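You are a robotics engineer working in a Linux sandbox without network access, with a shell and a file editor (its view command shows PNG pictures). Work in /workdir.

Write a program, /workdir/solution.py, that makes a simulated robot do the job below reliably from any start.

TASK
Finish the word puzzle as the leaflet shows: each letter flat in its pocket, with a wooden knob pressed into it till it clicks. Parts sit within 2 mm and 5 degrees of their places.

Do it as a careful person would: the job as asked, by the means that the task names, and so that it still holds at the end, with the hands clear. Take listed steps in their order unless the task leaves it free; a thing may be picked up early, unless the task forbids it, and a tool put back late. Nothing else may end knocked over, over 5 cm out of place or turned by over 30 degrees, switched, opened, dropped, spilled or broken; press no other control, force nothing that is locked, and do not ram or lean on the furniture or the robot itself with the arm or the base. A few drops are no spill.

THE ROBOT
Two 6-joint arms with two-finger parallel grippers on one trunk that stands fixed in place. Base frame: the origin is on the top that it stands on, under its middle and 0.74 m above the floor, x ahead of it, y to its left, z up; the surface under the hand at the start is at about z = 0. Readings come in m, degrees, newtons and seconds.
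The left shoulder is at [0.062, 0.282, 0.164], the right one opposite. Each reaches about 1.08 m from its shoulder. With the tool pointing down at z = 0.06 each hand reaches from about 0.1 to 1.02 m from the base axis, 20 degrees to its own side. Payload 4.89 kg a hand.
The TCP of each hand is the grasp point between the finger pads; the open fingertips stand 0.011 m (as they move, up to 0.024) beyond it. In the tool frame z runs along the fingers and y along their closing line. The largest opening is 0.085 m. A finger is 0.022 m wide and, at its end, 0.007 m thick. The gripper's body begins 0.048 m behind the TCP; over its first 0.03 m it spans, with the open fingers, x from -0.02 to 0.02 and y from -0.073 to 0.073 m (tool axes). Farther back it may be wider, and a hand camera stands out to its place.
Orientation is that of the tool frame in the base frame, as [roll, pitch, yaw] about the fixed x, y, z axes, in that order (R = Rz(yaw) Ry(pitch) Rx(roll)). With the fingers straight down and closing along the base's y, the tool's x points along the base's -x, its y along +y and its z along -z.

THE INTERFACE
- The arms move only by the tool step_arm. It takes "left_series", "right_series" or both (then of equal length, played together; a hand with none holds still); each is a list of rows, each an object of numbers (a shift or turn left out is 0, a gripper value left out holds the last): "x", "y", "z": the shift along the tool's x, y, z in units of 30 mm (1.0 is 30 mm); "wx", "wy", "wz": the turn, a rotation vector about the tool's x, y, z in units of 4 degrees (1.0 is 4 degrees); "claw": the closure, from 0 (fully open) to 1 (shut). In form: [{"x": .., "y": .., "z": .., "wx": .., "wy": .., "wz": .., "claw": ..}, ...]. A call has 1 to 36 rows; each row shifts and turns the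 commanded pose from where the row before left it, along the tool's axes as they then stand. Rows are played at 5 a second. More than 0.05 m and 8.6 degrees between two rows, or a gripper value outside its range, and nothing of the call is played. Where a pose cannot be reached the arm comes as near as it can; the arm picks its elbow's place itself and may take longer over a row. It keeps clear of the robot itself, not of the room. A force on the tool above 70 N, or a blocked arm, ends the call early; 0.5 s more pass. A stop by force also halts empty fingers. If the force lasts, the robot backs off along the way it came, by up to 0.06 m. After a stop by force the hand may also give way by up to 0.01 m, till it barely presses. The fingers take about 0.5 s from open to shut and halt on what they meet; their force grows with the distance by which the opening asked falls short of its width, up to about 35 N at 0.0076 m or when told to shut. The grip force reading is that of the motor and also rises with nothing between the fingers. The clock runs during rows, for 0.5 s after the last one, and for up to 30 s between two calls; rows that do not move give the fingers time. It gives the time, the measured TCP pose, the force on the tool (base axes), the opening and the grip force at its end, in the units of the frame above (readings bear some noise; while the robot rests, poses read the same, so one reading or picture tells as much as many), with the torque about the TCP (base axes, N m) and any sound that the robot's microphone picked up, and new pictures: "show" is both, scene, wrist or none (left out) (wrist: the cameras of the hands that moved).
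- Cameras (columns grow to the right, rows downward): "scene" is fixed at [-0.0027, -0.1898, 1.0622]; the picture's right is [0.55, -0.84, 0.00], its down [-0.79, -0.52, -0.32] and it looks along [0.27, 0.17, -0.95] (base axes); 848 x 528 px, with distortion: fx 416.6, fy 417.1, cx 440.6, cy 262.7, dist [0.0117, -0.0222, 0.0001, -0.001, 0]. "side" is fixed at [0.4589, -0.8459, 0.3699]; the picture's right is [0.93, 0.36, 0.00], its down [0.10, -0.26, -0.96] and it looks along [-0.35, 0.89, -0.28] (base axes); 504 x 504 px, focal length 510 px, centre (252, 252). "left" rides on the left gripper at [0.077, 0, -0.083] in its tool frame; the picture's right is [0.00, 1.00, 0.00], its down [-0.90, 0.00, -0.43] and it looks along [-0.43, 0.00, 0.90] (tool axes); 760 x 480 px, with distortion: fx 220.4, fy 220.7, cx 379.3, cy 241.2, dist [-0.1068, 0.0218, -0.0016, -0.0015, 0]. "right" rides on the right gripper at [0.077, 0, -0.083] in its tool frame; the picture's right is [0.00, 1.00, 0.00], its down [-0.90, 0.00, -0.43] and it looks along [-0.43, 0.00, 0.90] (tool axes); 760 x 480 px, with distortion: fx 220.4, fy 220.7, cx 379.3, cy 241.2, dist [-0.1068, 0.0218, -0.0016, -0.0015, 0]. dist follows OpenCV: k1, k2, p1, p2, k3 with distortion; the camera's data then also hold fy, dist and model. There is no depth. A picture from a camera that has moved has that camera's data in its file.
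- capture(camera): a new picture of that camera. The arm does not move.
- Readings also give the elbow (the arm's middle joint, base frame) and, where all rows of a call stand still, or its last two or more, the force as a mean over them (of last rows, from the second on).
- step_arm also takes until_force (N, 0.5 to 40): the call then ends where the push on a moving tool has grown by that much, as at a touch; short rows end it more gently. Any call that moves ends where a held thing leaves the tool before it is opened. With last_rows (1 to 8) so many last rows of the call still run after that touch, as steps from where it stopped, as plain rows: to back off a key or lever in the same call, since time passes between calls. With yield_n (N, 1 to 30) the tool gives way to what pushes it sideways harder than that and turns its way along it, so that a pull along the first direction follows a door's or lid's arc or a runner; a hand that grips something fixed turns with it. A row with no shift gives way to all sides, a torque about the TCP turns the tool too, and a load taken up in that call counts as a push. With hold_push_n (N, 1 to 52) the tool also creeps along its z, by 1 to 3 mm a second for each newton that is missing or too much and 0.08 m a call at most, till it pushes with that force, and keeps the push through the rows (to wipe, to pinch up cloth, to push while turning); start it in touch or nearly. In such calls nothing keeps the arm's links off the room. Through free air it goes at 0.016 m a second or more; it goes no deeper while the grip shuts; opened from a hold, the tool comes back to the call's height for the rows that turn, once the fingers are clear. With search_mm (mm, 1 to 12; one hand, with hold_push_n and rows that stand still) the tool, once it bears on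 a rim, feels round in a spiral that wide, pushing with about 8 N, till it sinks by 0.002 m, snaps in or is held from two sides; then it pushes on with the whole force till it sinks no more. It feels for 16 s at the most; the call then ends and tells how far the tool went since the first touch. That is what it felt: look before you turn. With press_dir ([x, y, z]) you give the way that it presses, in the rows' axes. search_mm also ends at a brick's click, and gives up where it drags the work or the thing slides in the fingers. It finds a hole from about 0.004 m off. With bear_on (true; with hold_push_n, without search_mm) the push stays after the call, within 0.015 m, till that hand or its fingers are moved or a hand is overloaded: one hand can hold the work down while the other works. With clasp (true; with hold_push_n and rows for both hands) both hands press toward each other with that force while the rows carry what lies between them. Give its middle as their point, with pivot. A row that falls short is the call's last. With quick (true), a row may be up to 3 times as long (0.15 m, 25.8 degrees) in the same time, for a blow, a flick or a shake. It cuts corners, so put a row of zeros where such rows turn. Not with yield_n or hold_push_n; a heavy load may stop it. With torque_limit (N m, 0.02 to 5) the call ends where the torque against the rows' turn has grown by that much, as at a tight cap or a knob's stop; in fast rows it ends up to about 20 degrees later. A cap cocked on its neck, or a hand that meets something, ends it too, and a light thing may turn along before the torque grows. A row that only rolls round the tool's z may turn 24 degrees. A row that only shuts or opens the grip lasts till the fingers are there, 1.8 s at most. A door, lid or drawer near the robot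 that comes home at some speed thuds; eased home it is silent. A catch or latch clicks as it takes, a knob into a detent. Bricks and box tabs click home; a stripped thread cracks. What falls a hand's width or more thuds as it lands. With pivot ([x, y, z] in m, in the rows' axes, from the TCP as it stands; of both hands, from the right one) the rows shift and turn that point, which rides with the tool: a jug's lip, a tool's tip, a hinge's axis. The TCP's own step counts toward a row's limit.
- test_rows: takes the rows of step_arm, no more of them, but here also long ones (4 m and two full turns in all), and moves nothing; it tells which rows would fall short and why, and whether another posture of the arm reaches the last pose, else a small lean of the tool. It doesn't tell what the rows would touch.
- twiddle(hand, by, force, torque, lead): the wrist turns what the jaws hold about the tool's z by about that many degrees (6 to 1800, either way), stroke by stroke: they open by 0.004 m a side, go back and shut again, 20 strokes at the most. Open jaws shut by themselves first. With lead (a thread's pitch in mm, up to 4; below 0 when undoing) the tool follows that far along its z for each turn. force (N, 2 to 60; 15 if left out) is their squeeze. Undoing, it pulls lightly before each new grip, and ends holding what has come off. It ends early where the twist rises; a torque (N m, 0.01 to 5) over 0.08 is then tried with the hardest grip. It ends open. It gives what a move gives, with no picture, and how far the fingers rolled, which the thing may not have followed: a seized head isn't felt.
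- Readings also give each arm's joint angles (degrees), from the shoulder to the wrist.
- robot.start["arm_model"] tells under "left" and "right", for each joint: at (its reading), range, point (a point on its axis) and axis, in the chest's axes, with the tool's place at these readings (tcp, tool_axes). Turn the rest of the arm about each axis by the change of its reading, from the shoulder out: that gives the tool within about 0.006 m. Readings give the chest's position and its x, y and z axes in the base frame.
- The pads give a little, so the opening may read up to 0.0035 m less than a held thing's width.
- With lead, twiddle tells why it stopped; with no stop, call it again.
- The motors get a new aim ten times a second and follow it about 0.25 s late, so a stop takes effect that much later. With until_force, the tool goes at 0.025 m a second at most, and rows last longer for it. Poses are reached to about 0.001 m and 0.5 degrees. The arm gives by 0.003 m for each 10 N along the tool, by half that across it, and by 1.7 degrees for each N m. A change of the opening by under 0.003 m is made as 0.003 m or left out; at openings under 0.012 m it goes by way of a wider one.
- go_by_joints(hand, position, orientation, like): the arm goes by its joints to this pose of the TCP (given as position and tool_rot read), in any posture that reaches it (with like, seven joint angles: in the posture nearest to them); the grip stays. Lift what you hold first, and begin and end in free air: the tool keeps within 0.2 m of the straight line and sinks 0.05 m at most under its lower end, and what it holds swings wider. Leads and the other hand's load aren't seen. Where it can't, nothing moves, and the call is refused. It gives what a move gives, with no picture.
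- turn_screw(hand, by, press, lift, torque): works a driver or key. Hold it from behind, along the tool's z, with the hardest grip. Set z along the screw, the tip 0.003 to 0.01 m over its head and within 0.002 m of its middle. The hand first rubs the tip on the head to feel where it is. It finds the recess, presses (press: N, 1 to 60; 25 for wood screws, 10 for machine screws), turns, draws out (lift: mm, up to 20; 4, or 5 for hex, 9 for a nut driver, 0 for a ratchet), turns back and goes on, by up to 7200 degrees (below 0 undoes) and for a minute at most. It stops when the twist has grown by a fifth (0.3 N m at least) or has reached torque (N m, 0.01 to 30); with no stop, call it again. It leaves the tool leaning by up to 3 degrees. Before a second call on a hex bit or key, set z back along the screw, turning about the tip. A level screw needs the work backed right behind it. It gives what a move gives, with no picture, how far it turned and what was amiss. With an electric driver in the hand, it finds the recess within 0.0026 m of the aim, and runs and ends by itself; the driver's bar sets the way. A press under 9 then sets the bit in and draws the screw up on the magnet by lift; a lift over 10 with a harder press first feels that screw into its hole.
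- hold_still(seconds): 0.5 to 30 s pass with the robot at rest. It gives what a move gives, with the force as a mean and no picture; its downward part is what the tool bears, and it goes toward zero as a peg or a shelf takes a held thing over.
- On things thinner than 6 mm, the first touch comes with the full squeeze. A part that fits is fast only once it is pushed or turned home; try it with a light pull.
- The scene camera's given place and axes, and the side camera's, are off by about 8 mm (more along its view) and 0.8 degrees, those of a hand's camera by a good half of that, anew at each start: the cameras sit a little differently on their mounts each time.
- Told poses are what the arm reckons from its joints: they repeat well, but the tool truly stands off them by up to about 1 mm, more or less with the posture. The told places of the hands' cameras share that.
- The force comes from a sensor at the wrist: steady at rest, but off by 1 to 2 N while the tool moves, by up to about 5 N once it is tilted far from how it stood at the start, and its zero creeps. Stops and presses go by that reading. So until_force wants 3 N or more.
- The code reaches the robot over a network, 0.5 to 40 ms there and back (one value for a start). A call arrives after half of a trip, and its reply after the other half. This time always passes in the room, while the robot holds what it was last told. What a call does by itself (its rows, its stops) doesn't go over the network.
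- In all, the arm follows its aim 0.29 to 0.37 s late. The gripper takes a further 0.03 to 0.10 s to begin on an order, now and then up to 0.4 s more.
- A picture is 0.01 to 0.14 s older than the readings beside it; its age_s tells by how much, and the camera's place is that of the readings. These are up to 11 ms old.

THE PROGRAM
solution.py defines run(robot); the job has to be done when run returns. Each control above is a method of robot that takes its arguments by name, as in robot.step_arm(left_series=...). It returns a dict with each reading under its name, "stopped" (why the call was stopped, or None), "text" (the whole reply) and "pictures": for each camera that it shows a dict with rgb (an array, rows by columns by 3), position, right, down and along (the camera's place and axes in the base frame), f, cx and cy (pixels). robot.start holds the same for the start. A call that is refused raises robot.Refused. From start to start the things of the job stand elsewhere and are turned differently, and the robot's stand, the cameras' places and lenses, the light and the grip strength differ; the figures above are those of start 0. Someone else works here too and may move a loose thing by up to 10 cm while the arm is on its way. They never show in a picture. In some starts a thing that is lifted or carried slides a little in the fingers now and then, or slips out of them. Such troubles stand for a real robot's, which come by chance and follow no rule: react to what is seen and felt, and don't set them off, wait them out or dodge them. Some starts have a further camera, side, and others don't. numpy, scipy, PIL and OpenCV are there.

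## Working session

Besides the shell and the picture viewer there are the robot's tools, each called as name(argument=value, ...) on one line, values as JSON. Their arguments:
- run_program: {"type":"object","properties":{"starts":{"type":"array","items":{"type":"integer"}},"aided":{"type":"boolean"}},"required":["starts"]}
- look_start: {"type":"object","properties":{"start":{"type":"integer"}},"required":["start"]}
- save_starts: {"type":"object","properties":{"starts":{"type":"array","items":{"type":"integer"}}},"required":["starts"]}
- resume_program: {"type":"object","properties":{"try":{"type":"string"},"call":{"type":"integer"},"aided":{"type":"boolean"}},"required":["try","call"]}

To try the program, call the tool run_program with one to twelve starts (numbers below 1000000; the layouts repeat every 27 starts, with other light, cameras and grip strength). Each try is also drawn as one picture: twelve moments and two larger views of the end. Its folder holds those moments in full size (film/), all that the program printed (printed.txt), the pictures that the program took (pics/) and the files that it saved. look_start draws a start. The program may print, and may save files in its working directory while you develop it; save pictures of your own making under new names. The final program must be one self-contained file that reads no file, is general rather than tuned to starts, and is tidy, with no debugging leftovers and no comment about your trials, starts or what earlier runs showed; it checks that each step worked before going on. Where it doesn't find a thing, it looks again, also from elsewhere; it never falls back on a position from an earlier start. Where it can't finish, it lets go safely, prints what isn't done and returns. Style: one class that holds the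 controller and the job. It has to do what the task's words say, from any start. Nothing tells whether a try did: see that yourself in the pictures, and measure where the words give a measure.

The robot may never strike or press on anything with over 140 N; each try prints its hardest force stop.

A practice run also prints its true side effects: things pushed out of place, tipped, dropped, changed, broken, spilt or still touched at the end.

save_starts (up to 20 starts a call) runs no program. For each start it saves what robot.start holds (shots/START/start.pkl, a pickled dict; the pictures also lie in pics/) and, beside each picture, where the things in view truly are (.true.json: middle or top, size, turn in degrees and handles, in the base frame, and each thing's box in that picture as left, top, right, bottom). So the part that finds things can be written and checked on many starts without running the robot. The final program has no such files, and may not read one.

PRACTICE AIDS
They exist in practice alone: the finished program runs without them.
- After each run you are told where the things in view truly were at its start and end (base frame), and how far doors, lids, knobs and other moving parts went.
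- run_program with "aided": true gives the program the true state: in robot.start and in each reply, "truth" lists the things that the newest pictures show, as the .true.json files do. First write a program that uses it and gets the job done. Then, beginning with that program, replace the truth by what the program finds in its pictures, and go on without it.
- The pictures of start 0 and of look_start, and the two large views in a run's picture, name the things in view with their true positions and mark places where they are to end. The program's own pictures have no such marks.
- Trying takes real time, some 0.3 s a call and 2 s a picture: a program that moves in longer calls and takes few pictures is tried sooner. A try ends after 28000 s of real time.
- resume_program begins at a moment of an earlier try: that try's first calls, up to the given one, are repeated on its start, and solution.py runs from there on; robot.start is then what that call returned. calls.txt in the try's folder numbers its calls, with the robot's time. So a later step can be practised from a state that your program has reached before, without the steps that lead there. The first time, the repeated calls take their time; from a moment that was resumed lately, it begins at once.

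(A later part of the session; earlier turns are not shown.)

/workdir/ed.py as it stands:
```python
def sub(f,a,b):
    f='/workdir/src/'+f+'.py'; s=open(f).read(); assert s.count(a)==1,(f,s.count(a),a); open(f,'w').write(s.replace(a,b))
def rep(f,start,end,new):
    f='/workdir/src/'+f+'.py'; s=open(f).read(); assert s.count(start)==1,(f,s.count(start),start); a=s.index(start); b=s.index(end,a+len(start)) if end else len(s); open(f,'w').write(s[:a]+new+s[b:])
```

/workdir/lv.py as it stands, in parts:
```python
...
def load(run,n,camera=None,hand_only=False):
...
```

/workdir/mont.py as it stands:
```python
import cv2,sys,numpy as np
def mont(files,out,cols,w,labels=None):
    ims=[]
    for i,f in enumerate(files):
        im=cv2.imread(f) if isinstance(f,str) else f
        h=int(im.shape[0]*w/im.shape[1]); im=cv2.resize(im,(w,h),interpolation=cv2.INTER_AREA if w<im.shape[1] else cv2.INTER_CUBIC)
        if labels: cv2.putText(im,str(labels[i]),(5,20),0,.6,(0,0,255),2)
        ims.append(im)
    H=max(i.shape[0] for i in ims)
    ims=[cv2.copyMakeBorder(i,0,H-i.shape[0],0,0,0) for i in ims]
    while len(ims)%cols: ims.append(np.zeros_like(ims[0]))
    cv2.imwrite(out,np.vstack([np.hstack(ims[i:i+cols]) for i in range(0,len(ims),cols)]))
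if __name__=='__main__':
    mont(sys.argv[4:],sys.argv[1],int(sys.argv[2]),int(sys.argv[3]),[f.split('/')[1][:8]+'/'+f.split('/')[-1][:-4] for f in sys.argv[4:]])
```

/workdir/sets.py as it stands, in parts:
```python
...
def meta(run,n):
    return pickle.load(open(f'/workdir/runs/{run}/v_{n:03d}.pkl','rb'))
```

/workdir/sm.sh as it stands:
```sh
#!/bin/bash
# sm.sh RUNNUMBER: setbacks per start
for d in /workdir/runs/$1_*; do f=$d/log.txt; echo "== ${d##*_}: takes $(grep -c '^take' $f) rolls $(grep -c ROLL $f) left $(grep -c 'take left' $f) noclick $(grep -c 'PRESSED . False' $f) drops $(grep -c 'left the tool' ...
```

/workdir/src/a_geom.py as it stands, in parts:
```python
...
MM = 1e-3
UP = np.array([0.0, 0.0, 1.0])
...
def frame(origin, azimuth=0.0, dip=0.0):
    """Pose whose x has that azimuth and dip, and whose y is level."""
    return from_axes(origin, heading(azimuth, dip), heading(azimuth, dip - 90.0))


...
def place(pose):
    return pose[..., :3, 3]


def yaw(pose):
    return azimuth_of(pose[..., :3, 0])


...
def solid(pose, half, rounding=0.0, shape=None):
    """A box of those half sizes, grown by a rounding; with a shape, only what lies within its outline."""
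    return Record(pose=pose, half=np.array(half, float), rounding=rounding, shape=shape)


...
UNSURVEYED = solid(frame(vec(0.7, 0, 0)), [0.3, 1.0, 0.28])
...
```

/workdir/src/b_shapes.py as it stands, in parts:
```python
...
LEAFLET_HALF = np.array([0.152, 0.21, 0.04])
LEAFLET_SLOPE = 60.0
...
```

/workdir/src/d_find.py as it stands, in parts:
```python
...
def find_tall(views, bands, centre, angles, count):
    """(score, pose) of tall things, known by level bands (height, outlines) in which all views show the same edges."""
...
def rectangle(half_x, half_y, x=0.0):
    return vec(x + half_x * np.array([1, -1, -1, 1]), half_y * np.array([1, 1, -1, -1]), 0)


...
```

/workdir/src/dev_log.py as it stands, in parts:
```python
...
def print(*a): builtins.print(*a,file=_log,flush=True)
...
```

```bash
cd /workdir; cat u32.py; cat src/dev_log.py; grep -h -o 'furn.*' runs/*/log.txt | cut -c1-30 | sort | uniq -c | sort -k3 | awk '{print}' | head -150 | cut -c1-40 | paste - - - -
```

```text
from sets import *
import multiprocessing as mp,time
_a=agreement; LOG=[]
def agreement(v,s,p):
    a=_a(v,s,p)
    if sys._getframe(1).f_code.co_name=='fit_mounting': LOG.append(round(float(a),2))
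    return a
import lv; lv.agreement=agreement
def job(run):
    cam=Record(correction=np.eye(4),white=None,board=None); LOG.clear()
    W=[load(run,n,cam) for n in range(6)]; V=[load(run,n,cam) for n in range(6,11)]
    table=vec(.25,.1,0)
    cam.white=table_tint(W,plane(table,(.25,.4),5*MM))
    s,b0=find_flat(W,SHAPES['board'],table,(.3,.45),4*MM,6)
    b=fit_mounting(V,b0); old=meta(run,11)['camera']
    return f"{run[:3]}/{run[9:]} wide {s:.2f} {LOG}"+('' if b is None or old.board is None else f" d{np.abs(to_twist(inverse(old.correction)@cam.correction)[:3]).max()*1e3:.1f}")
with mp.Pool(2) as P: print(' | '.join(P.map(job,[r[5:] for r in sorted(glob.glob('runs/02[023]*'))])))


import pickle,builtins,time,traceback,sys
_log=open('log.txt','w')
def print(*a): builtins.print(*a,file=_log,flush=True)
np.set_printoptions(precision=1,suppress=True,linewidth=200)
COL=dict(P='red l',L='yellow l',A='green l',Y='blue l',knob='wooden knob',block='block')
def _d(name,pose): return f"{name}({place(pose)[0]*1e3:.1f},{place(pose)[1]*1e3:.1f},{place(pose)[2]*1e3:.1f} y{yaw(pose):.1f} d{dip_of(pose):.1f}"+(f" r{np.degrees(np.arcsin(pose[2,1])):.1f})" if name!='knob' else ')')
_agreement=agreement
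class Dev(WordPuzzle):
    n=0; truth=None; depth=0
    def err(self,name,pose):
        if not self.truth: return ''
        c=carried(pose,np.array([[dict(P=.0149,L=.01385,knob=.009).get(name,0),0,0 if name=='knob' else .0055]]))[0]
        T=[t for t in self.truth if COL[name] in t['name'] and (name=='block' or 'block' not in t['name'])]
        if not T: return '[no truth]'
        t=min(T,key=lambda t:length(c-t['centre']))
        return f"[err {(c-t['centre'])*1e3} tyaw {t['yaw']} tilt {t['tilt']}]"
    def picture(self):
        cap=self.robot.capture; box={}
        class R:
            def capture(s,**k): box['o']=cap(**k); return box['o']
        rob,self.robot=self.robot,R()
        try: v=super().picture()
        finally: self.robot=rob
        o=box['o']; self.truth=o.get('truth') or None
        pic=dict(o['pictures'][self.hand]); pic['rgb']=cv2.imencode('.png',pic['rgb'])[1]
        pickle.dump(dict(pic=pic,tool=self.tool(),w=self.width(),hand=self.hand,tag=sys._getframe(1).f_code.co_name,truth=self.truth,q=self.joints(),camera=self.camera,cameras=self.cameras,flats=self.flats,knobs=self.knobs,fixed=self.fixed,furniture=self.furniture,held=self.held),open(f'v_{self.n:03d}.pkl','wb')); self.n+=1
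        return v
    def send(self,rows,**k):
        r=super().send(rows,**k); st=r['stopped'] or ''
        if st or r.get('heard') or 'hold_push_n' in k:
            print('    send',*[f'{a}={b}' for a,b in k.items() if a!='press_dir'],'|','touch' if 'as much as was asked' in st else st[:90],'|',r.get('heard') or '',place(self.tool())*1e3,'w%.1f'%(self.width()*1e3),np.array(r.get(self.hand+'_mean force',r[self.hand+'_wrist_force'])))
        return r
    def nudge_clear(self,knob,n):
        print('ROLL' if n.depth>0 else 'SHOVE',self.hand,_d('knob',knob.pose),n.stroke*1e3,f'az{yaw(n.tool):.0f} lean{-dip_of(n.tool):.0f} v{self.n}'); super().nudge_clear(knob,n)
    def play(self,path,*a,**k):
        r=super().play(path,*a,**k)
        if not r and not self.readings['stopped']: print('    ASTRAY',to_twist(inverse(path[-1])@self.tool())*[1e3,1e3,1e3,1,1,1],self.joints())
        return r
    def travel(self,goal):
        r=super().travel(goal)
        if not r: print('    travel failed',goal)
        return r
    def calibrate(self,board):
        v=super().calibrate(board); b=self.camera.board
        print('calibrate',self.hand,len(v),b is not None and _d('B',b),to_twist(self.camera.correction)*[1e3,1e3,1e3,1,1,1]); return v
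    def scan(self,views):
        super().scan(views)
        print('scan',len(views),*[_d(t.name,t.pose) for t in self.flats.values()],*[f"k{middle(k)*1e3}{k.rank:.2f}" for k in self.knobs],'furn',*[place(b.pose)*100 for b in self.furniture])
    def inspect(self,c):
        n=self.n; old=list(self.knobs); super().inspect(c)
        print(f"inspect {c*1e3} v{n}-{self.n-1} t{self.readings['time_s']}")
        for t in self.things():
            if t.fresh or (t.name=='knob' and not any(t is o for o in old) and not any(t is o for o in self.fixed.values())): print('   ',_d(t.name,t.pose),'seated' if getattr(t,'seated',0) else '',self.err(t.name,t.pose))
    def take(self,thing,grip):
        print('take',self.hand,_d(thing.name,thing.pose),f"az{yaw(grip.tool):.0f} lean{-dip_of(grip.tool):.0f} w{grip.width*1e3:.1f} open{grip.opening*1e3:.1f} cost{grip.cost:.1f} v{self.n}")
        super().take(thing,grip); print('    holds w%.1f'%(self.width()*1e3),to_twist(inverse(grip.held)@self.held.pose)*[1e3,1e3,1e3,1,1,1])
    def lower(self,goal):
        r=super().lower(goal); print('    lower short %.1f'%(r*1e3),sys._getframe(1).f_code.co_name); return r
    def look_in_hand(self):
        p=self.held.pose
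        try: return super().look_in_hand()
        finally: print(f'    in hand v{self.n-1} w{self.width()*1e3:.1f}',to_twist(inverse(p)@self.held.pose)*[1e3,1e3,1e3,1,1,1],_d(self.held.thing.name,self.held.thing.pose),self.err(self.held.thing.name,self.held.thing.pose))
    def aim_home(self,goal):
        b=self.camera.board; t=super().aim_home(goal); print('    board',to_twist(inverse(b)@self.camera.board)[[0,1,5]]*[1e3,1e3,1],f"az{yaw(t):.0f} lean{-dip_of(t):.0f}",place(t)*1e3); return t
    def press(self,knob,letter):
        print('press',letter.name); super().press(knob,letter); print('PRESSED',letter.name,letter.name in self.clicked,self.readings['time_s'])
    def resume(self):
        self.recover() if self.held else 0; self.setbacks=0; self.survey=self.rise=lambda *a:0; t=self.travel; self.travel=lambda g:0; tt=self.take_turn
        def take_turn(h): self.hand=_S['hand']; del self.rise,self.travel,self.take_turn
        self.take_turn=take_turn; self.work()
def agreement(views,shape,pose):
    a=_agreement(views,shape,pose); f=sys._getframe(1).f_code.co_name
    if f in('come_down_to','look_in_hand','calibrate','look_over'): builtins.print(f' <{f[:4]} {a:.2f}>',file=_log,end='')
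    return a
def run(robot):
    c=Dev(robot); t=time.process_time()
    try: c.run()
    except Exception: print(traceback.format_exc()); builtins.print('CRASH',traceback.format_exc()[-300:])
    builtins.print('done',''.join(c.fixed),'t',c.readings['time_s'],'pics',c.n,'cpu %.0f'%(time.process_time()-t))
      1 furn [  4.4 -24.4  11.2] [34.9	      1 furn [ 4.7 16.1 11.2] [34.8 70	      1 furn [53.4 20.9 11.2] [24.7 66	      1 furn [53.4 22.1 11.2] [ 27.6 -
      2 furn [53.5 21.6 11.2] [24.9 65	      6 furn [53.9 11.2 11.2] [24.8 56	      2 furn [54.2 11.3 11.2] [24.8 56	      1 furn [54.3 11.7 11.2] [24.9 55
      3 furn [54.3 12.1 11.2] [24.9 56	      1 furn [54.4 11.9 11.2] [25.4 55	      1 furn [54.5 16.7 11.2] [29.8 55	      1 furn [54.5 16.7 11.2] [30.2 55
      1 furn [54.6 16.8 11.2] [29.9 56	      2 furn [54.6 16.8 11.2] [30.  56	      1 furn [55.6  9.2 11.2] [29.8 56	      8 furn [55.7  8.3 11.2] [29.8 55
      1 furn [55.8  8.6 11.2] [29.9 55	      1 furn [56.   8.4 11.2] [25.  55	      1 furn [56.   9.3 11.2] [24.9 60	      1 furn [56.1  9.6 11.2] [25.  55
      1 furn [56.2  9.  11.2] [29.9 56	      1 furn [56.2  9.9 11.2] [ 26.8 -	      1 furn [56.2 13.6 11.2] [30.  56	      1 furn [56.2 13.7 11.2] [30.  56
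      2 furn [56.3  9.9 11.2] [24.8 61	      1 furn [56.3 12.8 11.2] [30.  56	      1 furn [56.3 13.5 11.2] [30.  55	      1 furn [56.4  9.7 11.2] [24.9 60
      1 furn [56.4  9.7 11.2] [25.  60	      1 furn [56.5 13.6 11.2] [29.8 56	      1 furn [56.7  7.9 11.2] [29.9 61	      1 furn [56.8  7.8 11.2] [29.9 60
      1 furn [56.8  7.8 11.2] [29.9 61	      2 furn [57.1 13.9 11.2] [30.  55	      5 furn [57.2 13.9 11.2] [29.8 56	      1 furn [57.2 14.  11.2] [29.8 56
      2 furn [57.3  8.8 11.2] [30.  61	      1 furn [57.3  9.1 11.2] [30.  61	      1 furn [57.3  9.5 11.2] [30.  61	      2 furn [57.3  9.6 11.2] [30.  61
      1 furn [57.8 10.5 11.2] [30.  56	      3 furn [58.  10.4 11.2] [29.9 56	      2 furn [58.  10.5 11.2] [29.8 55	      2 furn [58.  10.8 11.2] [29.9 56
      3 furn [58.2 10.3 11.2] [30.  56	      1 furn [58.2 10.4 11.2] [30.  56	      1 furn [58.8  0.3 11.2] [29.8 55	      1 furn [58.9  0.8 11.2] [29.8 55
      1 furn [59.   0.1 11.2] [30.  56	      1 furn [59.1  0.8 11.2] [30.  55	      1 furn [59.3  1.2 11.2] [29.8 55	      3 furn [59.3 -0.  11.2] [29.8 55
      1 furn [59.4  0.1 11.2] [30.1 56	      1 furn [59.4 11.5 11.2] [30.  55	      2 furn [59.8 11.1 11.2] [30.  55	      1 furn [59.8 11.6 11.2] [30.  56
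      3 furn [59.9  1.3 11.2] [30.1 56	      1 furn [60.1 22.8 11.2] [29.8 66	      2 furn [60.4  4.1 11.2] [29.8 56	      2 furn [60.4 22.3 11.2] [29.8 65
      1 furn [60.5  5.7 11.2] [29.9 56	      1 furn [60.6 22.4 11.2] [30.  66	      1 furn [60.6 22.8 11.2] [30.  65	      1 furn [61.5 16.9 11.2] [34.8 60
      1 furn [61.6 16.9 11.2] [35.  61	      1 furn [62.8 15.7 11.2] [34.9 70	      2 furn [62.9 17.1 11.2] [35.  71	      1 furn [63.2 17.1 11.2] [34.9 71
      1 furn [63.4  7.  11.2] [34.8 66	      3 furn [63.6 18.6 11.2] [35.  60	      1 furn [63.8  8.  11.2] [34.8 66	      1 furn [63.8  8.4 11.2] [34.8 66
      1 furn [63.8 23.1 11.2] [34.8 71	      1 furn [63.8 23.7 11.2] [34.8 70	      1 furn [63.9  8.5 11.2] [34.9 66	      1 furn [63.9 -1.6 11.2] [34.9 61
      1 furn [63.9 18.5 11.2] [34.8 60	      2 furn [63.9 22.8 11.2] [35.  71	      1 furn [64.   8.7 11.2] [34.9 61	      2 furn [64.  -0.1 11.2] [35.  61
      1 furn [64.  -0.2 11.2] [35.  61	     57 furn [64.  18.6 11.2] [35.  60	      1 furn [64.  18.6 11.2] [35.  61	      1 furn [64.2 13.1 11.2] [34.7 61
      1 furn [64.3  8.7 11.2] [34.8 61	      1 furn [64.3 24.3 11.2] [35.  71	      1 furn [64.4  8.7 11.2] [35.  61	      1 furn [64.5  8.6 11.2] [35.  61
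      1 furn [64.5 14.2 11.2] [35.  60	      2 furn [65.5 11.  11.2] [34.8 61	      1 furn [65.5 12.2 11.2] [34.8 61	      1 furn [65.5 12.3 11.2] [34.8 61
      1 furn [66.7 27.8 11.2] [34.8 71	      1 furn [66.7 29.  11.2] [34.8 71	      1 furn [66.8 11.1 11.2] [34.9 61	      1 furn [66.8 29.3 11.2] [34.9 70
      1 furn [67.1 10.5 11.2] [34.9 60	      1 furn [67.1 11.2 11.2] [34.8 66	      1 furn [67.1 29.3 11.2] [34.8 70	      1 furn [67.2 29.4 11.2] [34.9 71
      1 furn [67.3 10.5 11.2] [35.  60	      2 furn [67.5 10.8 11.2] [34.8 66	      1 furn [67.5 11.7 11.2] [34.9 60	
```

```bash
cd /workdir; grep -l 'furn \[ *4\.[47]' runs/*/log.txt; cat sets.py; sed -n 1,40p lv.py; grep -n "LEAFLET\|SURVEY" src/*.py | head -20
cat > u67.py <<'E'
from sets import *
import multiprocessing as mp
def job(run):
    try:
        m=meta(run,11); cam=m['camera']
        if cam.board is None: return run+' noboard'
        W=[load(run,n,cam) for n in range(6)]
    except Exception as e: return f'{run} {e!r}'[:60]
    centre, slope = place(cam.board) + [0.1, 0, 0], np.tan(np.radians(LEAFLET_SLOPE))
    bands = [(z, [rectangle(2.5 * MM, LEAFLET_HALF[1], z / slope)]) for z in np.arange(0.015, 0.25, 0.02)]
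    r=find_tall(W,bands,centre,np.arange(-36,37,2),4)
    return f"{run} "+' '.join(f"{s:.3f}({(place(f)-place(cam.board))[0]*100:.0f},{(place(f)-place(cam.board))[1]*100:.0f},{yaw(f):.0f})" for s,f in r)
if __name__=='__main__':
    with mp.Pool(2) as P: print('\n'.join(P.map(job,[r[5:] for a in sys.argv[1:] for r in sorted(glob.glob('runs/'+a))])))
E
time python u67.py '050_*' '041_start172'
```

```text
runs/020_start4/log.txt
runs/050_start172/log.txt
from lv import *
import re,glob
COL=dict(P='red l',L='yellow l',A='green l',Y='blue l')
def true_letter(truth,name):
    T=[t for t in truth or [] if COL[name] in t['name']]
    if T: t=T[0]; return frame(np.array(t['centre']),t['yaw'])@frame(vec(-dict(P=.0149,L=.01385).get(name,0),0,-.0055)),t
    return None,None
def inspections(pat):
    for f in sorted(glob.glob(f'runs/{pat}/log.txt')):
        run=f.split('/')[1]
        for m in re.finditer(r'inspect \[([^\]]*)\] v(\d+)-(\d+)',open(f).read()):
            yield run,np.array(m[1].split(),float)*MM,list(range(int(m[2]),int(m[3])+1))
def meta(run,n):
    return pickle.load(open(f'/workdir/runs/{run}/v_{n:03d}.pkl','rb'))
# view saved pictures of a dev run: lv.py RUN n [n..]
import sys,pickle,cv2,numpy as np
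src=''.join(open(f'/workdir/src/{p}.py').read() for p in ('a_geom','b_shapes','c_camera','d_find','d_grips','e_motion','f_job'))
exec(compile(src,'src','exec'))
from mont import mont
np.set_printoptions(precision=2,suppress=True,linewidth=200)
def load(run,n,camera=None,hand_only=False):
    d=pickle.load(open(f'/workdir/runs/{run}/v_{n:03d}.pkl','rb'))
    if d['pic']['rgb'].ndim<3: d['pic']['rgb']=cv2.imdecode(d['pic']['rgb'],1)
    v=make_view(d['pic'],camera or d['camera'])
    pieces=[carried(d['tool'],p) for p in hand_pieces(d['w'])]
    if not hand_only:
        pieces+=capsule_pieces(STAND,np.s_[:])+capsule_pieces(arm_capsules(d['hand'],d['q'],FULL_OPENING),np.s_[:5])+capsule_pieces(arm_capsules(OTHER[d['hand']],PARKED,FULL_OPENING),np.s_[:5])
        pieces+=[carried(k.pose,1.15*KNOB_POINTS) for k in d['fixed'].values()]+[p for b in d['furniture'] if b.half[1]<.9 for p in solid_pieces(b)]
    v=cover(v,pieces); v.d=d
    return v
def loads(run,ns):
    V=[load(run,ns[0])]; return V+[load(run,n,V[0].camera) for n in ns[1:]]
def draw(v,items,z=1):
    im=v.d['pic']['rgb'][...,::-1].copy()
    if z!=1: im=cv2.resize(im,None,fx=z,fy=z,interpolation=cv2.INTER_CUBIC)
    for sh,pose in items:
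        for u in project(v,contour(SHAPES[sh] if isinstance(sh,str) else sh,pose,place(eye_pose(v)))[0]):
            cv2.circle(im,tuple(np.round((u+.5)*z-.5).astype(int)),0 if z<3 else 1,(255,0,255),-1)
    return im
def crop(v,im,p,r,z=1):
    u,w=((project(v,p)+.5)*z).astype(int); r*=z
    im=cv2.copyMakeBorder(im,r,r,r,r,0); u=np.clip(u,0,im.shape[1]-2*r); w=np.clip(w,0,im.shape[0]-2*r)
    return im[w:w+2*r,u:u+2*r].copy()
if __name__=='__main__':
    run=sys.argv[1]; ns=[int(a) for a in sys.argv[2:] if ',' not in a]; at=[np.array(eval(a))*1e-3 for a in sys.argv[2:] if ',' in a]
    V=loads(run,ns)
    if at:
        r=int(at[0][3]*1e3) if len(at[0])>3 else 80
        mont([crop(v,draw(v,[],3),at[0][:3],r,3) for v in V],'v/a.png',min(len(V),4),350,ns)
    else: mont([draw(v,[]) for v in V],'v/a.png',min(len(V),2),640,ns)
src/a_geom.py:187:UNSURVEYED = solid(frame(vec(0.7, 0, 0)), [0.3, 1.0, 0.28])
src/b_shapes.py:15:LEAFLET_HALF = np.array([0.152, 0.21, 0.04])
src/b_shapes.py:16:LEAFLET_SLOPE = 60.0
src/d_find.py:155:    centre, slope = place(board) + [0.1, 0, 0], np.tan(np.radians(LEAFLET_SLOPE))
src/d_find.py:156:    bands = [(z, [rectangle(2.5 * MM, LEAFLET_HALF[1], z / slope)]) for z in np.arange(0.015, 0.25, 0.02)]
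src/d_find.py:157:    solids = [solid(foot @ frame(0 * UP, 0, -LEAFLET_SLOPE) @ frame(LEAFLET_HALF * [1, 0, -1]), LEAFLET_HALF + [0, 0.015, 0],
src/e_motion.py:17:SURVEY = [(0.2, -0.17, 0.41, 12), (0.2, 0.08, 0.41, 12), (0.2, 0.31, 0.41, 12),
src/e_motion.py:111:        opening, solids = self.opening[self.hand], (self.furniture or [UNSURVEYED]) + [TRAVEL_FLOOR]
src/f_job.py:13:        tools = [tool_frame(vec(x, y, z), 180, lean) @ frame(-CAMERA) for x, y, z, lean in SURVEY]
050_start108 0.288(25,8,2) 0.064(-14,-31,24) 0.057(18,-57,0)
050_start110 0.294(26,3,8)
050_start112 0.272(30,-0,0) 0.206(-32,6,2)
050_start131 0.283(27,5,0) 0.059(-10,-41,36) 0.056(-6,36,-20)
050_start142 0.299(27,6,-4) 0.058(20,-56,14)
050_start146 0.294(25,-1,-10)
050_start167 0.291(29,-1,0) 0.057(-5,-46,20)
050_start172 0.273(30,8,0) 0.259(-33,-4,0)
050_start173 0.292(25,0,-10) 0.057(-6,38,-16)
050_start181 0.274(26,9,-6) 0.217(-33,-5,0) 0.054(-8,42,-24)
050_start26 0.288(26,-5,-2) 0.055(-8,-44,26)
050_start49 0.305(22,11,0) 0.056(18,-57,0)
041_start172 0.270(30,8,2) 0.250(-33,-15,0)
real	0m24.509s
user	0m44.340s
sys	0m0.379s
```

```bash
cd /workdir; python - <<'E'
import glob,re,collections
C=collections.Counter()
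for f in sorted(glob.glob('runs/*/log.txt')):
    m=re.search(r'furn(.*)',open(f).read())
    if not m: continue
    B=[[float(x) for x in b.split()] for b in re.findall(r'\[([^\]]*)\]',m[1])]
    key=tuple(sorted(b[2] for b in B)); C[key]+=1
    if key!=(2.8,2.8,5.0,5.0,11.2): print(f,B)
print(C)
E
python u67.py '04[01]_*' '038_*' '020_start4' '030_*' | awk '{print $1,$2,$3}' | paste - - 
```

```text
runs/015_start11/log.txt [[56.7, 7.9, 11.2], [29.9, 61.0, 2.8], [31.5, -39.4, 2.8], [55.9, -42.2, 5.0]]
runs/020_start11/log.txt [[56.8, 7.8, 11.2], [29.9, 61.0, 2.8], [31.5, -39.0, 2.8], [55.9, -42.2, 5.0]]
runs/020_start4/log.txt [[4.4, -24.4, 11.2], [34.9, 61.2, 2.8], [38.9, -35.6, 2.8]]
runs/020_start5/log.txt [[56.0, 9.3, 11.2], [24.9, 60.9, 2.8], [26.9, -39.1, 2.8], [50.9, -42.3, 5.0]]
runs/020_start9/log.txt [[56.3, 12.8, 11.2], [30.0, 56.0, 2.8], [29.2, -40.8, 2.8]]
runs/022_start13/log.txt [[60.6, 22.4, 11.2], [30.0, 66.0, 2.8], [32.0, -34.0, 2.8], [55.6, -36.8, 5.0]]
runs/022_start21/log.txt [[61.5, 16.9, 11.2], [34.8, 60.6, 2.8], [36.4, -39.0, 2.8], [60.8, -42.2, 5.0]]
runs/023_start38/log.txt [[56.8, 7.8, 11.2], [29.9, 60.9, 2.8], [31.9, -39.1, 2.8], [55.9, -41.9, 5.0]]
runs/025_start110/log.txt [[58.2, 10.3, 11.2], [30.0, 56.0, 2.8], [31.6, -44.0, 2.8], [40.4, -66.0, 2.8], [55.6, -46.8, 5.0], [57.2, 58.0, 5.0]]
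runs/027_start9/log.txt [[56.2, 13.6, 11.2], [30.0, 56.0, 2.8], [32.0, -44.0, 2.8], [40.4, -66.0, 2.8], [56.0, -46.8, 5.0], [56.8, 58.0, 5.0]]
runs/030_start142/log.txt [[54.3, 12.1, 11.2], [24.9, 56.0, 2.8], [26.9, -44.0, 2.8], [59.7, -37.2, 2.8], [50.9, -47.2, 5.0], [54.5, 55.6, 5.0]]
runs/038_start143/log.txt [[63.8, 8.4, 11.2], [34.8, 66.0, 2.8], [35.2, -34.0, 2.8], [76.4, 56.0, 2.8], [60.8, -37.2, 5.0], [62.0, 67.6, 5.0]]
runs/038_start144/log.txt [[56.2, 13.7, 11.2], [30.0, 56.1, 2.8], [32.0, -43.9, 2.8], [40.8, -66.3, 2.8], [56.0, -47.1, 5.0], [57.2, 58.1, 5.0]]
runs/038_start146/log.txt [[57.3, 9.6, 11.2], [30.0, 61.1, 2.8], [32.0, -38.9, 2.8], [61.6, -50.9, 2.8], [40.8, -61.3, 2.8], [56.0, -41.7, 5.0], [56.8, 63.1, 5.0]]
runs/038_start147/log.txt [[55.6, 9.2, 11.2], [29.8, 56.0, 2.8], [31.8, -44.0, 2.8], [40.6, -66.0, 2.8], [55.8, -46.8, 5.0], [56.6, 58.0, 5.0]]
runs/040_start110/log.txt [[58.2, 10.4, 11.2], [30.0, 56.0, 2.8], [32.0, -44.0, 2.8], [40.8, -66.0, 2.8], [55.6, -46.8, 5.0], [56.8, 58.0, 5.0]]
runs/040_start142/log.txt [[54.3, 12.1, 11.2], [24.9, 56.0, 2.8], [26.9, -44.0, 2.8], [59.7, -36.8, 2.8], [50.9, -47.2, 5.0], [54.5, 55.6, 5.0]]
runs/040_start146/log.txt [[57.3, 8.8, 11.2], [30.0, 61.1, 2.8], [32.0, -38.9, 2.8], [40.8, -61.3, 2.8], [56.0, -41.7, 5.0]]
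runs/040_start167/log.txt [[56.3, 9.9, 11.2], [24.8, 61.1, 2.8], [26.8, -38.9, 2.8], [50.8, -42.1, 5.0]]
runs/041_start171/log.txt [[56.5, 13.6, 11.2], [29.8, 56.0, 2.8], [31.8, -44.0, 2.8], [40.6, -66.4, 2.8], [55.8, -47.2, 5.0], [57.0, 58.0, 5.0]]
runs/050_start110/log.txt [[58.2, 10.3, 11.2], [30.0, 56.0, 2.8], [31.6, -44.0, 2.8], [40.4, -66.0, 2.8], [55.6, -46.8, 5.0], [57.2, 58.0, 5.0]]
runs/050_start142/log.txt [[54.3, 11.7, 11.2], [24.9, 55.6, 2.8], [26.9, -44.4, 2.8], [59.7, -37.2, 2.8], [50.9, -47.2, 5.0], [54.5, 55.6, 5.0]]
runs/050_start146/log.txt [[57.3, 8.8, 11.2], [30.0, 61.1, 2.8], [32.0, -38.9, 2.8], [56.0, -41.7, 5.0]]
runs/050_start167/log.txt [[56.3, 9.9, 11.2], [24.8, 61.1, 2.8], [26.8, -38.9, 2.8], [50.8, -41.7, 5.0]]
runs/050_start173/log.txt [[57.3, 9.1, 11.2], [30.0, 61.1, 2.8], [31.6, -38.9, 2.8], [55.6, -41.7, 5.0]]
Counter({(2.8, 2.8, 5.0, 5.0, 11.2): 96, (2.8, 2.8, 2.8, 5.0, 5.0, 11.2): 11, (2.8, 2.8, 5.0, 11.2): 10, (2.8, 2.8, 11.2): 2, (2.8, 2.8, 2.8, 2.8, 5.0, 5.0, 11.2): 1, (2.8, 2.8, 2.8, 5.0, 11.2): 1})
040_start108 0.294(25,8,2) 0.064(-14,-31,24)	040_start110 0.298(26,3,8) 
040_start142 0.299(27,7,-4) 0.057(21,-56,18)	040_start146 0.292(25,-1,-10) 0.050(-6,37,-16)
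040_start163 0.282(26,4,-8) 0.240(-33,-4,0)	040_start164 0.292(25,3,6) 0.061(-14,-30,24)
040_start165 0.284(26,-4,-6) 0.068(-32,-1,2)	040_start166 0.296(30,-0,0) 0.197(-32,6,2)
040_start167 0.293(29,-1,0) 0.059(-5,-45,20)	040_start168 0.282(26,-2,-2) 0.220(-33,6,0)
040_start169 0.294(27,7,-4) 0.059(20,-56,18)	040_start26 0.287(27,-6,0) 0.065(26,56,6)
041_start170 0.264(26,-6,-6) 0.220(-33,-10,0)	041_start171 0.285(24,7,2) 0.060(24,-58,0)
041_start172 0.270(30,8,2) 0.250(-33,-15,0)	041_start173 0.279(24,-1,-10) 0.060(-14,-32,16)
041_start174 0.287(23,3,-2) 0.111(-32,16,2)	041_start175 0.288(28,6,2) 0.057(-14,-41,24)
041_start176 0.281(26,6,-4) 0.053(-8,-42,20)	041_start177 0.275(28,0,0) 0.217(-33,-6,0)
041_start178 0.275(25,-5,0) 0.217(-33,-15,0)	041_start179 0.269(26,-10,-4) 0.218(-33,-6,0)
041_start180 0.267(30,-5,0) 0.219(-33,1,0)	041_start181 0.274(26,8,-4) 0.213(-33,-5,0)
038_start138 0.278(27,-4,-4) 0.058(-8,-43,26)	038_start139 0.268(29,0,-2) 0.237(-33,-5,0)
038_start140 0.296(29,-1,0) 0.055(-4,-48,22)	038_start141 0.273(27,-2,-2) 0.229(-33,6,0)
038_start143 0.274(26,-6,-6) 0.218(-33,-10,0)	038_start144 0.299(24,8,0) 0.069(-14,-28,16)
038_start145 0.277(30,8,2) 0.191(-32,-5,2)	038_start146 0.276(25,0,-10) 
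038_start147 0.292(23,3,-2) 	038_start148 0.291(28,4,4) 0.054(-14,-42,26)
038_start149 0.293(26,7,-4) 	038_start150 0.281(28,1,-2) 0.168(-32,7,2)
020_start4 noboard 	030_start126 0.275(30,-5,0) 0.179(-32,1,2)
030_start127 0.278(26,9,-6) 0.206(-32,7,2)	030_start128 0.289(28,0,-4) 0.055(-8,-44,26)
030_start129 0.300(24,3,16) 0.216(-33,-5,0)	030_start130 0.298(22,11,0) 
030_start131 0.289(27,6,-2) 0.060(-10,-41,34)	030_start132 0.295(28,4,-4) 0.060(24,-59,-2)
030_start133 0.279(27,3,0) 0.233(-33,-4,0)	030_start134 0.292(27,-6,0) 0.058(-8,-44,28)
030_start136 0.280(26,4,-8) 0.198(-32,-4,2)	030_start137 0.271(26,3,8) 0.066(-14,-30,22)
030_start142 0.298(27,7,-4) 	
```

```bash
cd /workdir; cat src/e_motion.py; ./sm.sh 050
```

```text
# ---------------------------------------------------------------- the job

TOUCH = 5.0
# How far the arm gives for each newton along the tool.
GIVE = 0.3 * MM
SEATING_FORCES = (13, 17, 21, 25)
PRESS_FORCES = (8, 14, 19, 24, 28, 35, 42, 50)
# Where a peg feels for its hole, in turn; x is the hand camera's line of sight, along which it tells least.
PECKS = np.array(sorted(grid(range(-3, 4), range(-2, 3)) @ [[1.6, 0, 0], [0.8, 1.4, 0]] * MM,
                        key=lambda offset: length(offset * [0.7, 1, 0]))[:21])
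SQUEEZE = 0.012
MOST_STEPS = 150
MOST_SETBACKS = 16
SEAT = np.array([2.5 * MM, 2.5 * MM, 2 * MM, 2.5, 2.5, 4.0])
SURVEY = [(0.2, -0.17, 0.41, 12), (0.2, 0.08, 0.41, 12), (0.2, 0.31, 0.41, 12),
          (0.3, 0.31, 0.44, -30), (0.33, 0.08, 0.46, -30), (0.3, -0.17, 0.44, -30)]
BOARD_VIEWS = [(180, 0.06, 0.16, 0), (180, -0.06, 0.16, 0), (90, -0.03, 0.2, 0), (0, 0.0, 0.19, 20), (-60, 0.03, 0.2, 0)]


class WordPuzzle:
    """The controller and the job."""

    def __init__(self, robot):
        self.robot = robot
        self.mishaps = (RuntimeError, ValueError, robot.Refused)
        self.readings = dict(robot.start)
        self.hand = "right"
        self.aim = {hand: self.tool(hand) for hand in MIRROR}
        self.opening = dict.fromkeys(MIRROR, FULL_OPENING)
        self.cameras = {hand: Record(correction=np.eye(4), white=None, board=None) for hand in MIRROR}
        self.held = None
        self.load = np.empty((0, 3))
        self.furniture = []
        self.flats = {}
        self.knobs = []
        self.fixed = {}
        self.clicked = set()
        self.focus = np.zeros(3)
        self.troubles = []
        self.tried_grips = []
        self.failed_grips = []
        self.setbacks = 0
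        self.random = np.random.default_rng(0)

    # ------------------------------------------------------------ readings and plain moves

    def tool(self, hand=None):
        hand = hand or self.hand
        axes = Rotation.from_euler("xyz", self.readings[f"{hand}_tool_rot"], degrees=True).as_matrix()
        return from_axes(np.array(self.readings[f"{hand}_position"]), axes[:, 0], axes[:, 2])

    def joints(self, hand=None):
        return np.delete(self.readings[f"{hand or self.hand}_joint angles"], 2)

    def width(self):
        return self.readings[f"{self.hand}_opening"]

    def send(self, rows, **options):
        reply = self.robot.step_arm(**{f"{self.hand}_series": rows}, **options)
        self.readings.update(reply)
        if "snap" in str(reply.get("heard")):
            self.clicked.update(self.to_do[:1])
        return reply

    def rows_along(self, path, stride=0.045):
        rows, pose = [], self.aim[self.hand]
        for goal in path:
            twist = to_twist(inverse(pose) @ goal)
            count = int(max(length(twist[:3]) / stride, length(twist[3:]) / 8.2)) + 1
            shift, turn = twist[:3] / count, twist[3:] / count
            for _ in range(count):
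                rows.append(dict(zip(("x", "y", "z", "wx", "wy", "wz"), np.r_[shift / 0.03, turn / 4].tolist())))
                shift = Rotation.from_rotvec(-turn, degrees=True).apply(shift)
            pose = goal
        return rows

    def play(self, path, stride=0.045, **options):
        """Runs the tool through poses; tells whether it came to the last one."""
        rows = self.rows_along(path, stride) + [{}, {}]
        rows[0]["claw"] = 1 - self.opening[self.hand] / FULL_OPENING
        stopped = any(self.send(rows[i:i + 36], **options)["stopped"] for i in range(0, len(rows), 36))
        error = to_twist(inverse(path[-1]) @ self.tool())
        astray = length(error[:3]) / (1.5 * MM) + length(error[3:]) / 2.0
        self.aim[self.hand] = self.tool() if stopped or astray > 1 else path[-1]
        return not stopped and astray < 5

    def settle(self, goal):
        """Takes out what a move left over."""
        for _ in range(3):
            error = to_twist(inverse(goal) @ self.tool())
            if length(error[:3]) < 0.4 * MM and length(error[3:]) < 0.3:
                return
            self.aim[self.hand] = self.tool()
            self.play([goal])

    def set_opening(self, opening):
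        self.opening[self.hand] = opening
        self.send([{"claw": 1 - opening / FULL_OPENING}])

    def narrow_on_the_way(self, opening):
        """Sets the opening for the next move. The fingers reach farther as they shut, so the hand first makes room."""
        self.rise(HOVER + fingertip(opening) - fingertip(self.width()))
        self.opening[self.hand] = opening

    # ------------------------------------------------------------ keeping clear

    def travel_clearance(self, q):
        """Room to spare in postures for moving about, which keeps above all the small things."""
        opening, solids = self.opening[self.hand], (self.furniture or [UNSURVEYED]) + [TRAVEL_FLOOR]
        ends = carried(arm_chain(self.hand, q).tool, np.r_[finger_points(opening), self.load])
        arm = clearance(self.hand, q, max(opening, self.width()), solids, self.joints(OTHER[self.hand]))
        return np.minimum(arm, solid_gap(ends, solids).min(1) - 2 * MM)

    def route(self, goal):
        """Tool poses of a free way to a posture: as low as it can be, else round about."""
        ends = np.array([self.joints(), goal])
        least = min(self.travel_clearance(ends).min(), 0) - MM
        tools = arm_chain(self.hand, ends).tool
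        raised = [joints_for(self.hand, shifted(tools, np.maximum(level - place(tools)[:, 2:], 0) * UP))
                  for level in (0.0, 0.09, 0.13, 0.2, 0.3)]
        raised = [np.where(np.isnan(pair), ends, pair) for pair in raised]
        spread = np.array([25.0, 20.0, 25.0, 25.0, 15.0, 50.0])
        detours = (np.insert(pair, 1, pair.mean(0) + self.random.normal(size=6) * spread * (0.3 + i / 200), 0)
                   for i, pair in zip(range(300), itertools.cycle(raised)))
        for way in itertools.chain((even_way(self.hand, pair) for pair in raised), detours):
            way = np.vstack([ends[0], np.clip(way, JOINT_LOW, JOINT_HIGH), ends[1]])
            q = np.concatenate(np.linspace(way[:-1], way[1:], 40, axis=1))
            tools = arm_chain(self.hand, q).tool
            turns = Rotation.from_matrix(tools[:, :3, :3])
            rows = np.cumsum(np.r_[0, np.maximum(length(np.diff(place(tools), axis=0)) / 0.042,
                                                 np.degrees((turns[:-1].inv() * turns[1:]).magnitude()) / 7.8)])
            marks = np.linspace(0, rows[-1], 2 * int(rows[-1]) + 3)
            q = vec(*(np.interp(marks, rows, column) for column in q.T))
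            if self.travel_clearance(q).min() >= least:
                return arm_chain(self.hand, q[2::2]).tool
        return None

    def travel(self, goal):
        """Moves through free air to a posture; tells whether it got there."""
        path = self.route(goal)
        return path is not None and self.play(path)

    def rise(self, level=HOVER):
        """Straight up, till the fingers and what they hold are above the small things."""
        for _ in range(3):
            lift = level - carried(self.tool(), np.r_[finger_points(self.width()), self.load])[:, 2].min()
            if lift < 3 * MM:
                return
            self.play([shifted(self.aim[self.hand], lift * UP)], stride=0.02)

    def lower(self, goal):
        """Gently down to a pose or to a touch that is felt twice; gives how far above that pose the tool has stopped."""
        last, force = np.inf, TOUCH
        while True:
            arrived = self.play([goal], stride=0.005, until_force=force)
            short = place(self.tool())[2] - place(goal)[2]
            if arrived or last - short < MM:
                return short
            last, force = short, TOUCH if short < 0.014 else 2 * TOUCH

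    def park(self):
        if np.abs(self.joints() - PARKED).max() > 5:
            drawn_in = np.r_[min(self.joints()[0], 0.0), DRAWN_IN[1:]]
            if not (self.travel(drawn_in) and self.travel(PARKED)):
                raise RuntimeError(f"the {self.hand} arm cannot get out of the way")

    def take_turn(self, hand):
        """One arm works while the other is parked behind its shoulder."""
        if hand != self.hand:
            self.park()
            self.hand = hand
            if np.abs(self.joints() - PARKED).max() <= 5:
                self.travel(DRAWN_IN)

    def go_to_any(self, tools, cost):
        """Travels to the cheapest of these tool poses that the arm can get to; gives its number, or None."""
        q = joints_for(self.hand, tools)
        cost = cost + np.abs(q - self.joints()) @ JOINT_COST
        order = np.argsort(cost)[:np.isfinite(cost).sum()]
        batches = (order[start:start + 100] for start in range(0, len(order), 100))
        free = (index for batch in batches for index in batch[self.travel_clearance(q[batch]) > MM])
        return next((index for index in itertools.islice(free, 0, 40, 8) if self.travel(q[index])), None)

    # ------------------------------------------------------------ looking

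    def picture(self):
        """A picture without what the hand itself hides."""
        view = make_view(self.robot.capture(camera=self.hand)["pictures"][self.hand], self.camera)
        return cover(view, [carried(self.tool(), piece) for piece in hand_pieces(self.width())])

    def table_view(self, view):
        """A picture just taken, without the robot, the furniture and the knobs that are done."""
        pieces = capsule_pieces(STAND, np.s_[:]) + [piece for body in self.furniture for piece in solid_pieces(body)]
        for hand in MIRROR:
            pieces += capsule_pieces(arm_capsules(hand, self.joints(hand), FULL_OPENING), np.s_[:5])
        return cover(view, pieces + [carried(knob.pose, 1.15 * KNOB_POINTS) for knob in self.fixed.values()])

    def look_at(self, target, height, azimuths=np.arange(0, 360, 15), leans=(0, -20, 20, 40), apart_from=()):
        """A picture of a point from about that high above it, taken away from earlier views; None if none can be."""
        ring, bearing, lift, azimuth, lean = grid([0.03, 0.07, 0.13, 0.2], np.arange(0, 360, 45), [0, 0.035, 0.09],
                                                  azimuths, leans).T
        eyes = target + ring[:, None] * heading(bearing) + (height + lift)[:, None] * UP
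        tools = tool_frame(eyes, azimuth, lean) @ frame(-CAMERA)
        sight = (unit(target - eyes)[:, None] @ tools[:, :3, :3])[:, 0]
        above_fingers = np.degrees(np.arctan2(sight[:, 0], sight[:, 2]))
        usable = (np.abs(above_fingers + 5) < 22) & (np.abs(sight[:, 1]) < 0.55)
        cost = (ring + lift) / 0.03 + np.abs(lean) / 40 + 3 * ramp(above_fingers, 0, 17)
        for body in (STAND, arm_capsules(OTHER[self.hand], self.joints(OTHER[self.hand]), FULL_OPENING)):
            cost += 20 * ramp((segment_gap(eyes[:, None], target, body.a, body.b) - body.radius).min(1), 0.03, 0.0)
        for view in apart_from:
            usable &= length(eyes - place(view.told)) > 0.05
        self.opening[self.hand] = FULL_OPENING
        return None if self.go_to_any(tools[usable], cost[usable]) is None else self.table_view(self.picture())
== start108: takes 11 rolls 1 left 0 noclick 0 drops 2 scans 1 tf 2 pecks 7 lay 4
      1  P: a part has slipped out.
      1  L: a part has slipped out.
== start110: takes 10 rolls 0 left 0 noclick 0 drops 0 scans 1 tf 0 pecks 8 lay 4
      1  L: a part is not where it was.
== start112: takes 10 rolls 0 left 0 noclick 0 drops 0 scans 1 tf 0 pecks 9 lay 4
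== start131: takes 15 rolls 1 left 0 noclick 0 drops 3 scans 2 tf 1 pecks 10 lay 3
      1  L: a part has slipped out.
      1  Y: a part has slipped out.
      1  Y: a part sits badly in the fingers.
      1  Y: a part has slipped out.
      1  Y: the hand was held up on its way down.
== start142: takes 14 rolls 0 left 0 noclick 0 drops 1 scans 1 tf 1 pecks 8 lay 5
      1  P: a part is not where it was.
      1  L: a part has slipped out.
== start146: takes 10 rolls 0 left 0 noclick 0 drops 0 scans 1 tf 0 pecks 12 lay 4
== start167: takes 21 rolls 0 left 0 noclick 0 drops 3 scans 1 tf 4 pecks 9 lay 4
      1  A: the arm did not get where it was going.
      1  A: a part sits badly in the fingers.
      2  A: a part has slipped out.
      1  Y: a part has slipped out.
      1  Y: the arm did not get where it was going.
      1  Y: a part sits badly in the fingers.
== start172: takes 0 rolls 0 left 0 noclick 0 drops 0 scans 1 tf 0 pecks 0 lay 0
     17  P: no grip can be had on a part.
== start173: takes 10 rolls 0 left 0 noclick 0 drops 0 scans 1 tf 0 pecks 8 lay 9
== start181: takes 14 rolls 1 left 0 noclick 0 drops 4 scans 2 tf 2 pecks 8 lay 3
      1  P: a part has slipped out.
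      1  A: a part has slipped out.
      2  Y: a part has slipped out.
== start26: takes 10 rolls 0 left 0 noclick 0 drops 0 scans 1 tf 0 pecks 8 lay 4
== start49: takes 11 rolls 0 left 0 noclick 0 drops 0 scans 1 tf 0 pecks 8 lay 4
      1  Y: the grip is not the one planned.
```

```bash
cd /workdir; python - <<'E'
from ed import *
sub('d_find','''    solids = [solid(foot @ frame(0 * UP, 0, -LEAFLET_SLOPE) @ frame(LEAFLET_HALF * [1, 0, -1]), LEAFLET_HALF + [0, 0.015, 0],
                    5 * MM) for _, foot in find_tall(views, bands, centre, np.arange(-36, 37, 2), 1)]
''','''    feet = [foot for _, foot in find_tall(views, bands, centre, np.arange(-36, 37, 2), 4) if place(foot)[0] > centre[0]]
    solids = [solid(foot @ frame(0 * UP, 0, -LEAFLET_SLOPE) @ frame(LEAFLET_HALF * [1, 0, -1]), LEAFLET_HALF + [0, 0.015, 0],
                    5 * MM) for foot in feet[:1]] or [UNSURVEYED]
''')
E
grep -n "lay_in\|in hand\|take \|board \[" runs/050_start173/log.txt | cut -c1-220 | head -70
```

```text
5:take right P(112.6,13.0,-0.0 y161.9 d0.0 r0.0) az-108 lean0 w15.5 open27.5 cost9.0 v14
8: <look 0.93> <look 0.94>    in hand v15 w15.6 [ 0.4  1.7 -0.2  0.9  1.2 -0.9] P(217.6,223.1,54.7 y-91.1 d1.1 r0.8) 
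9:    board [ 0.   0.1 -0. ] az1 lean-1 [183.1 224.1  35.4]
11:    lower short 2.4 lay_in
17:take right knob(314.5,232.2,8.0 y-167.2 d7.2) az-167 lean38 w15.0 open22.0 cost7.1 v22
20: <look 0.82> <look 0.80>    in hand v23 w14.4 [ 0.7 -0.   0.   0.  -0.1  0.1] knob(211.1,223.4,88.3 y43.8 d89.7) 
21:    board [0.2 0.  0.1] az15 lean-45 [227.2 228.6  50.1]
47:take right knob(112.0,279.1,20.4 y30.5 d19.3) az30 lean40 w15.0 open27.0 cost3.6 v30
55:take right L(104.5,296.3,-0.0 y-152.4 d0.0 r0.0) az-62 lean-15 w15.5 open27.5 cost4.6 v34
58: <look 0.55> <look 0.54>    in hand v35 w15.6 [-0.2 -1.3 -0.   0.3  0.3 -1.2] L(215.3,160.2,54.5 y-91.3 d-0.0 r0.3) 
59:    board [0.3 0.2 0. ] az1 lean-15 [225.6 159.7  36.3]
62:    lower short 6.7 lay_in
63: <look 0.45> <look 0.46>    in hand v36 w15.6 [-0.  -0.4  0.  -0.3 -0.2 -0. ] L(216.0,159.8,55.5 y-90.2 d-0.3 r-0.0) 
64:    board [-0.3  0.2  0. ] az1 lean-15 [226.  159.8  36.3]
67:    lower short 7.3 lay_in
68: <look 0.60> <look 0.64>    in hand v37 w15.6 [-0.1  0.5 -0.   0.2  0.2 -0.3] L(218.5,159.3,55.4 y-90.0 d0.3 r0.5) 
69:    board [ 0.1  0.1 -0. ] az1 lean-15 [227.2 159.8  36.3]
72:    lower short 7.5 lay_in
73: <look 0.60> <look 0.64>    in hand v38 w15.6 [-0.2 -0.1 -0.   0.2  0.2  0.4] L(214.7,159.3,55.4 y-89.6 d0.1 r0.4) 
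74:    board [ 0.   0.1 -0. ] az1 lean-16 [224.7 159.6  36.3]
77:    lower short 3.3 lay_in
83:take right knob(342.8,301.3,8.1 y24.5 d6.2) az24 lean52 w15.0 open27.0 cost3.5 v45
86: <look 0.81> <look 0.83>    in hand v46 w14.4 [-0.4  0.2 -0.   0.  -0.   0.6] knob(208.0,160.4,89.8 y95.3 d89.5) 
87:    board [0.2 0.3 0.1] az15 lean-32 [223.4 163.5  51.8]
115:take right A(78.8,177.4,-0.0 y-79.9 d0.0 r0.0) az33 lean0 w53.9 open65.9 cost0.8 v53
118: <look 0.88> <look 0.88>    in hand v54 w54.0 [-0.1 -0.  -0.1  1.  -0.2 -0.7] A(216.1,78.6,54.2 y-91.3 d-0.3 r0.8) 
119:    board [-0.5 -0.  -0. ] az23 lean-1 [195.7  80.3  30.7]
122:    lower short 3.5 lay_in
128:take right knob(90.5,214.5,8.0 y-23.5 d6.7) az-24 lean38 w15.0 open27.0 cost5.4 v61
131: <look 0.87> <look 0.88>    in hand v62 w14.4 [-0.4 -0.7 -0.  -0.   0.  -0.9] knob(232.0,80.1,88.8 y46.4 d89.2) 
132:    board [ 0.   0.2 -0.2] az136 lean-45 [217.4  91.1  48.3]
160:take right Y(218.7,-137.5,-0.0 y26.1 d-0.0 r-0.0) az-64 lean0 w15.5 open27.5 cost0.4 v69
163: <look 0.52> <look 0.95>    in hand v70 w15.6 [-0.4 -1.5 -0.2 -8.3 -0.7 -1. ] Y(216.1,16.3,55.0 y-91.3 d-1.0 r-8.2) 
164:    board [ 0.  -0.2  0. ] az-180 lean-8 [197.   14.2  32.9]
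167:    lower short 7.1 lay_in
168: <look 0.98> <look 0.92>    in hand v71 w15.6 [-0.1  1.9  0.   0.4 -0.   0.3] Y(218.9,14.8,54.9 y-90.1 d0.1 r0.3) 
169:    board [0.1 0.3 0.1] az-180 lean-8 [195.7  14.2  33. ]
172:    lower short 5.7 lay_in
173: <look 0.97> <look 0.96>    in hand v72 w15.6 [ 0.2  0.2  0.   0.3 -0.  -0.2] Y(218.8,15.2,55.0 y-90.3 d-0.0 r0.2) 
174:    board [ 0.  -0.1  0. ] az-180 lean-7 [197.   14.3  33.1]
177:    lower short 5.5 lay_in
184:take right knob(289.1,41.9,8.4 y-79.1 d7.2) az11 lean0 w28.3 open40.3 cost3.9 v79
192:take right knob(350.4,-52.0,8.1 y-90.3 d6.5) az-90 lean52 w15.0 open27.0 cost3.2 v83
195: <look 0.95> <look 0.89>    in hand v84 w14.4 [ 1.1 -0.2  0.   0.  -0.3 -0.8] knob(217.0,14.4,87.4 y-33.6 d89.1) 
196:    board [-0.5 -0.3 -0.1] az31 lean-32 [229.5  23.4  53.4]
```

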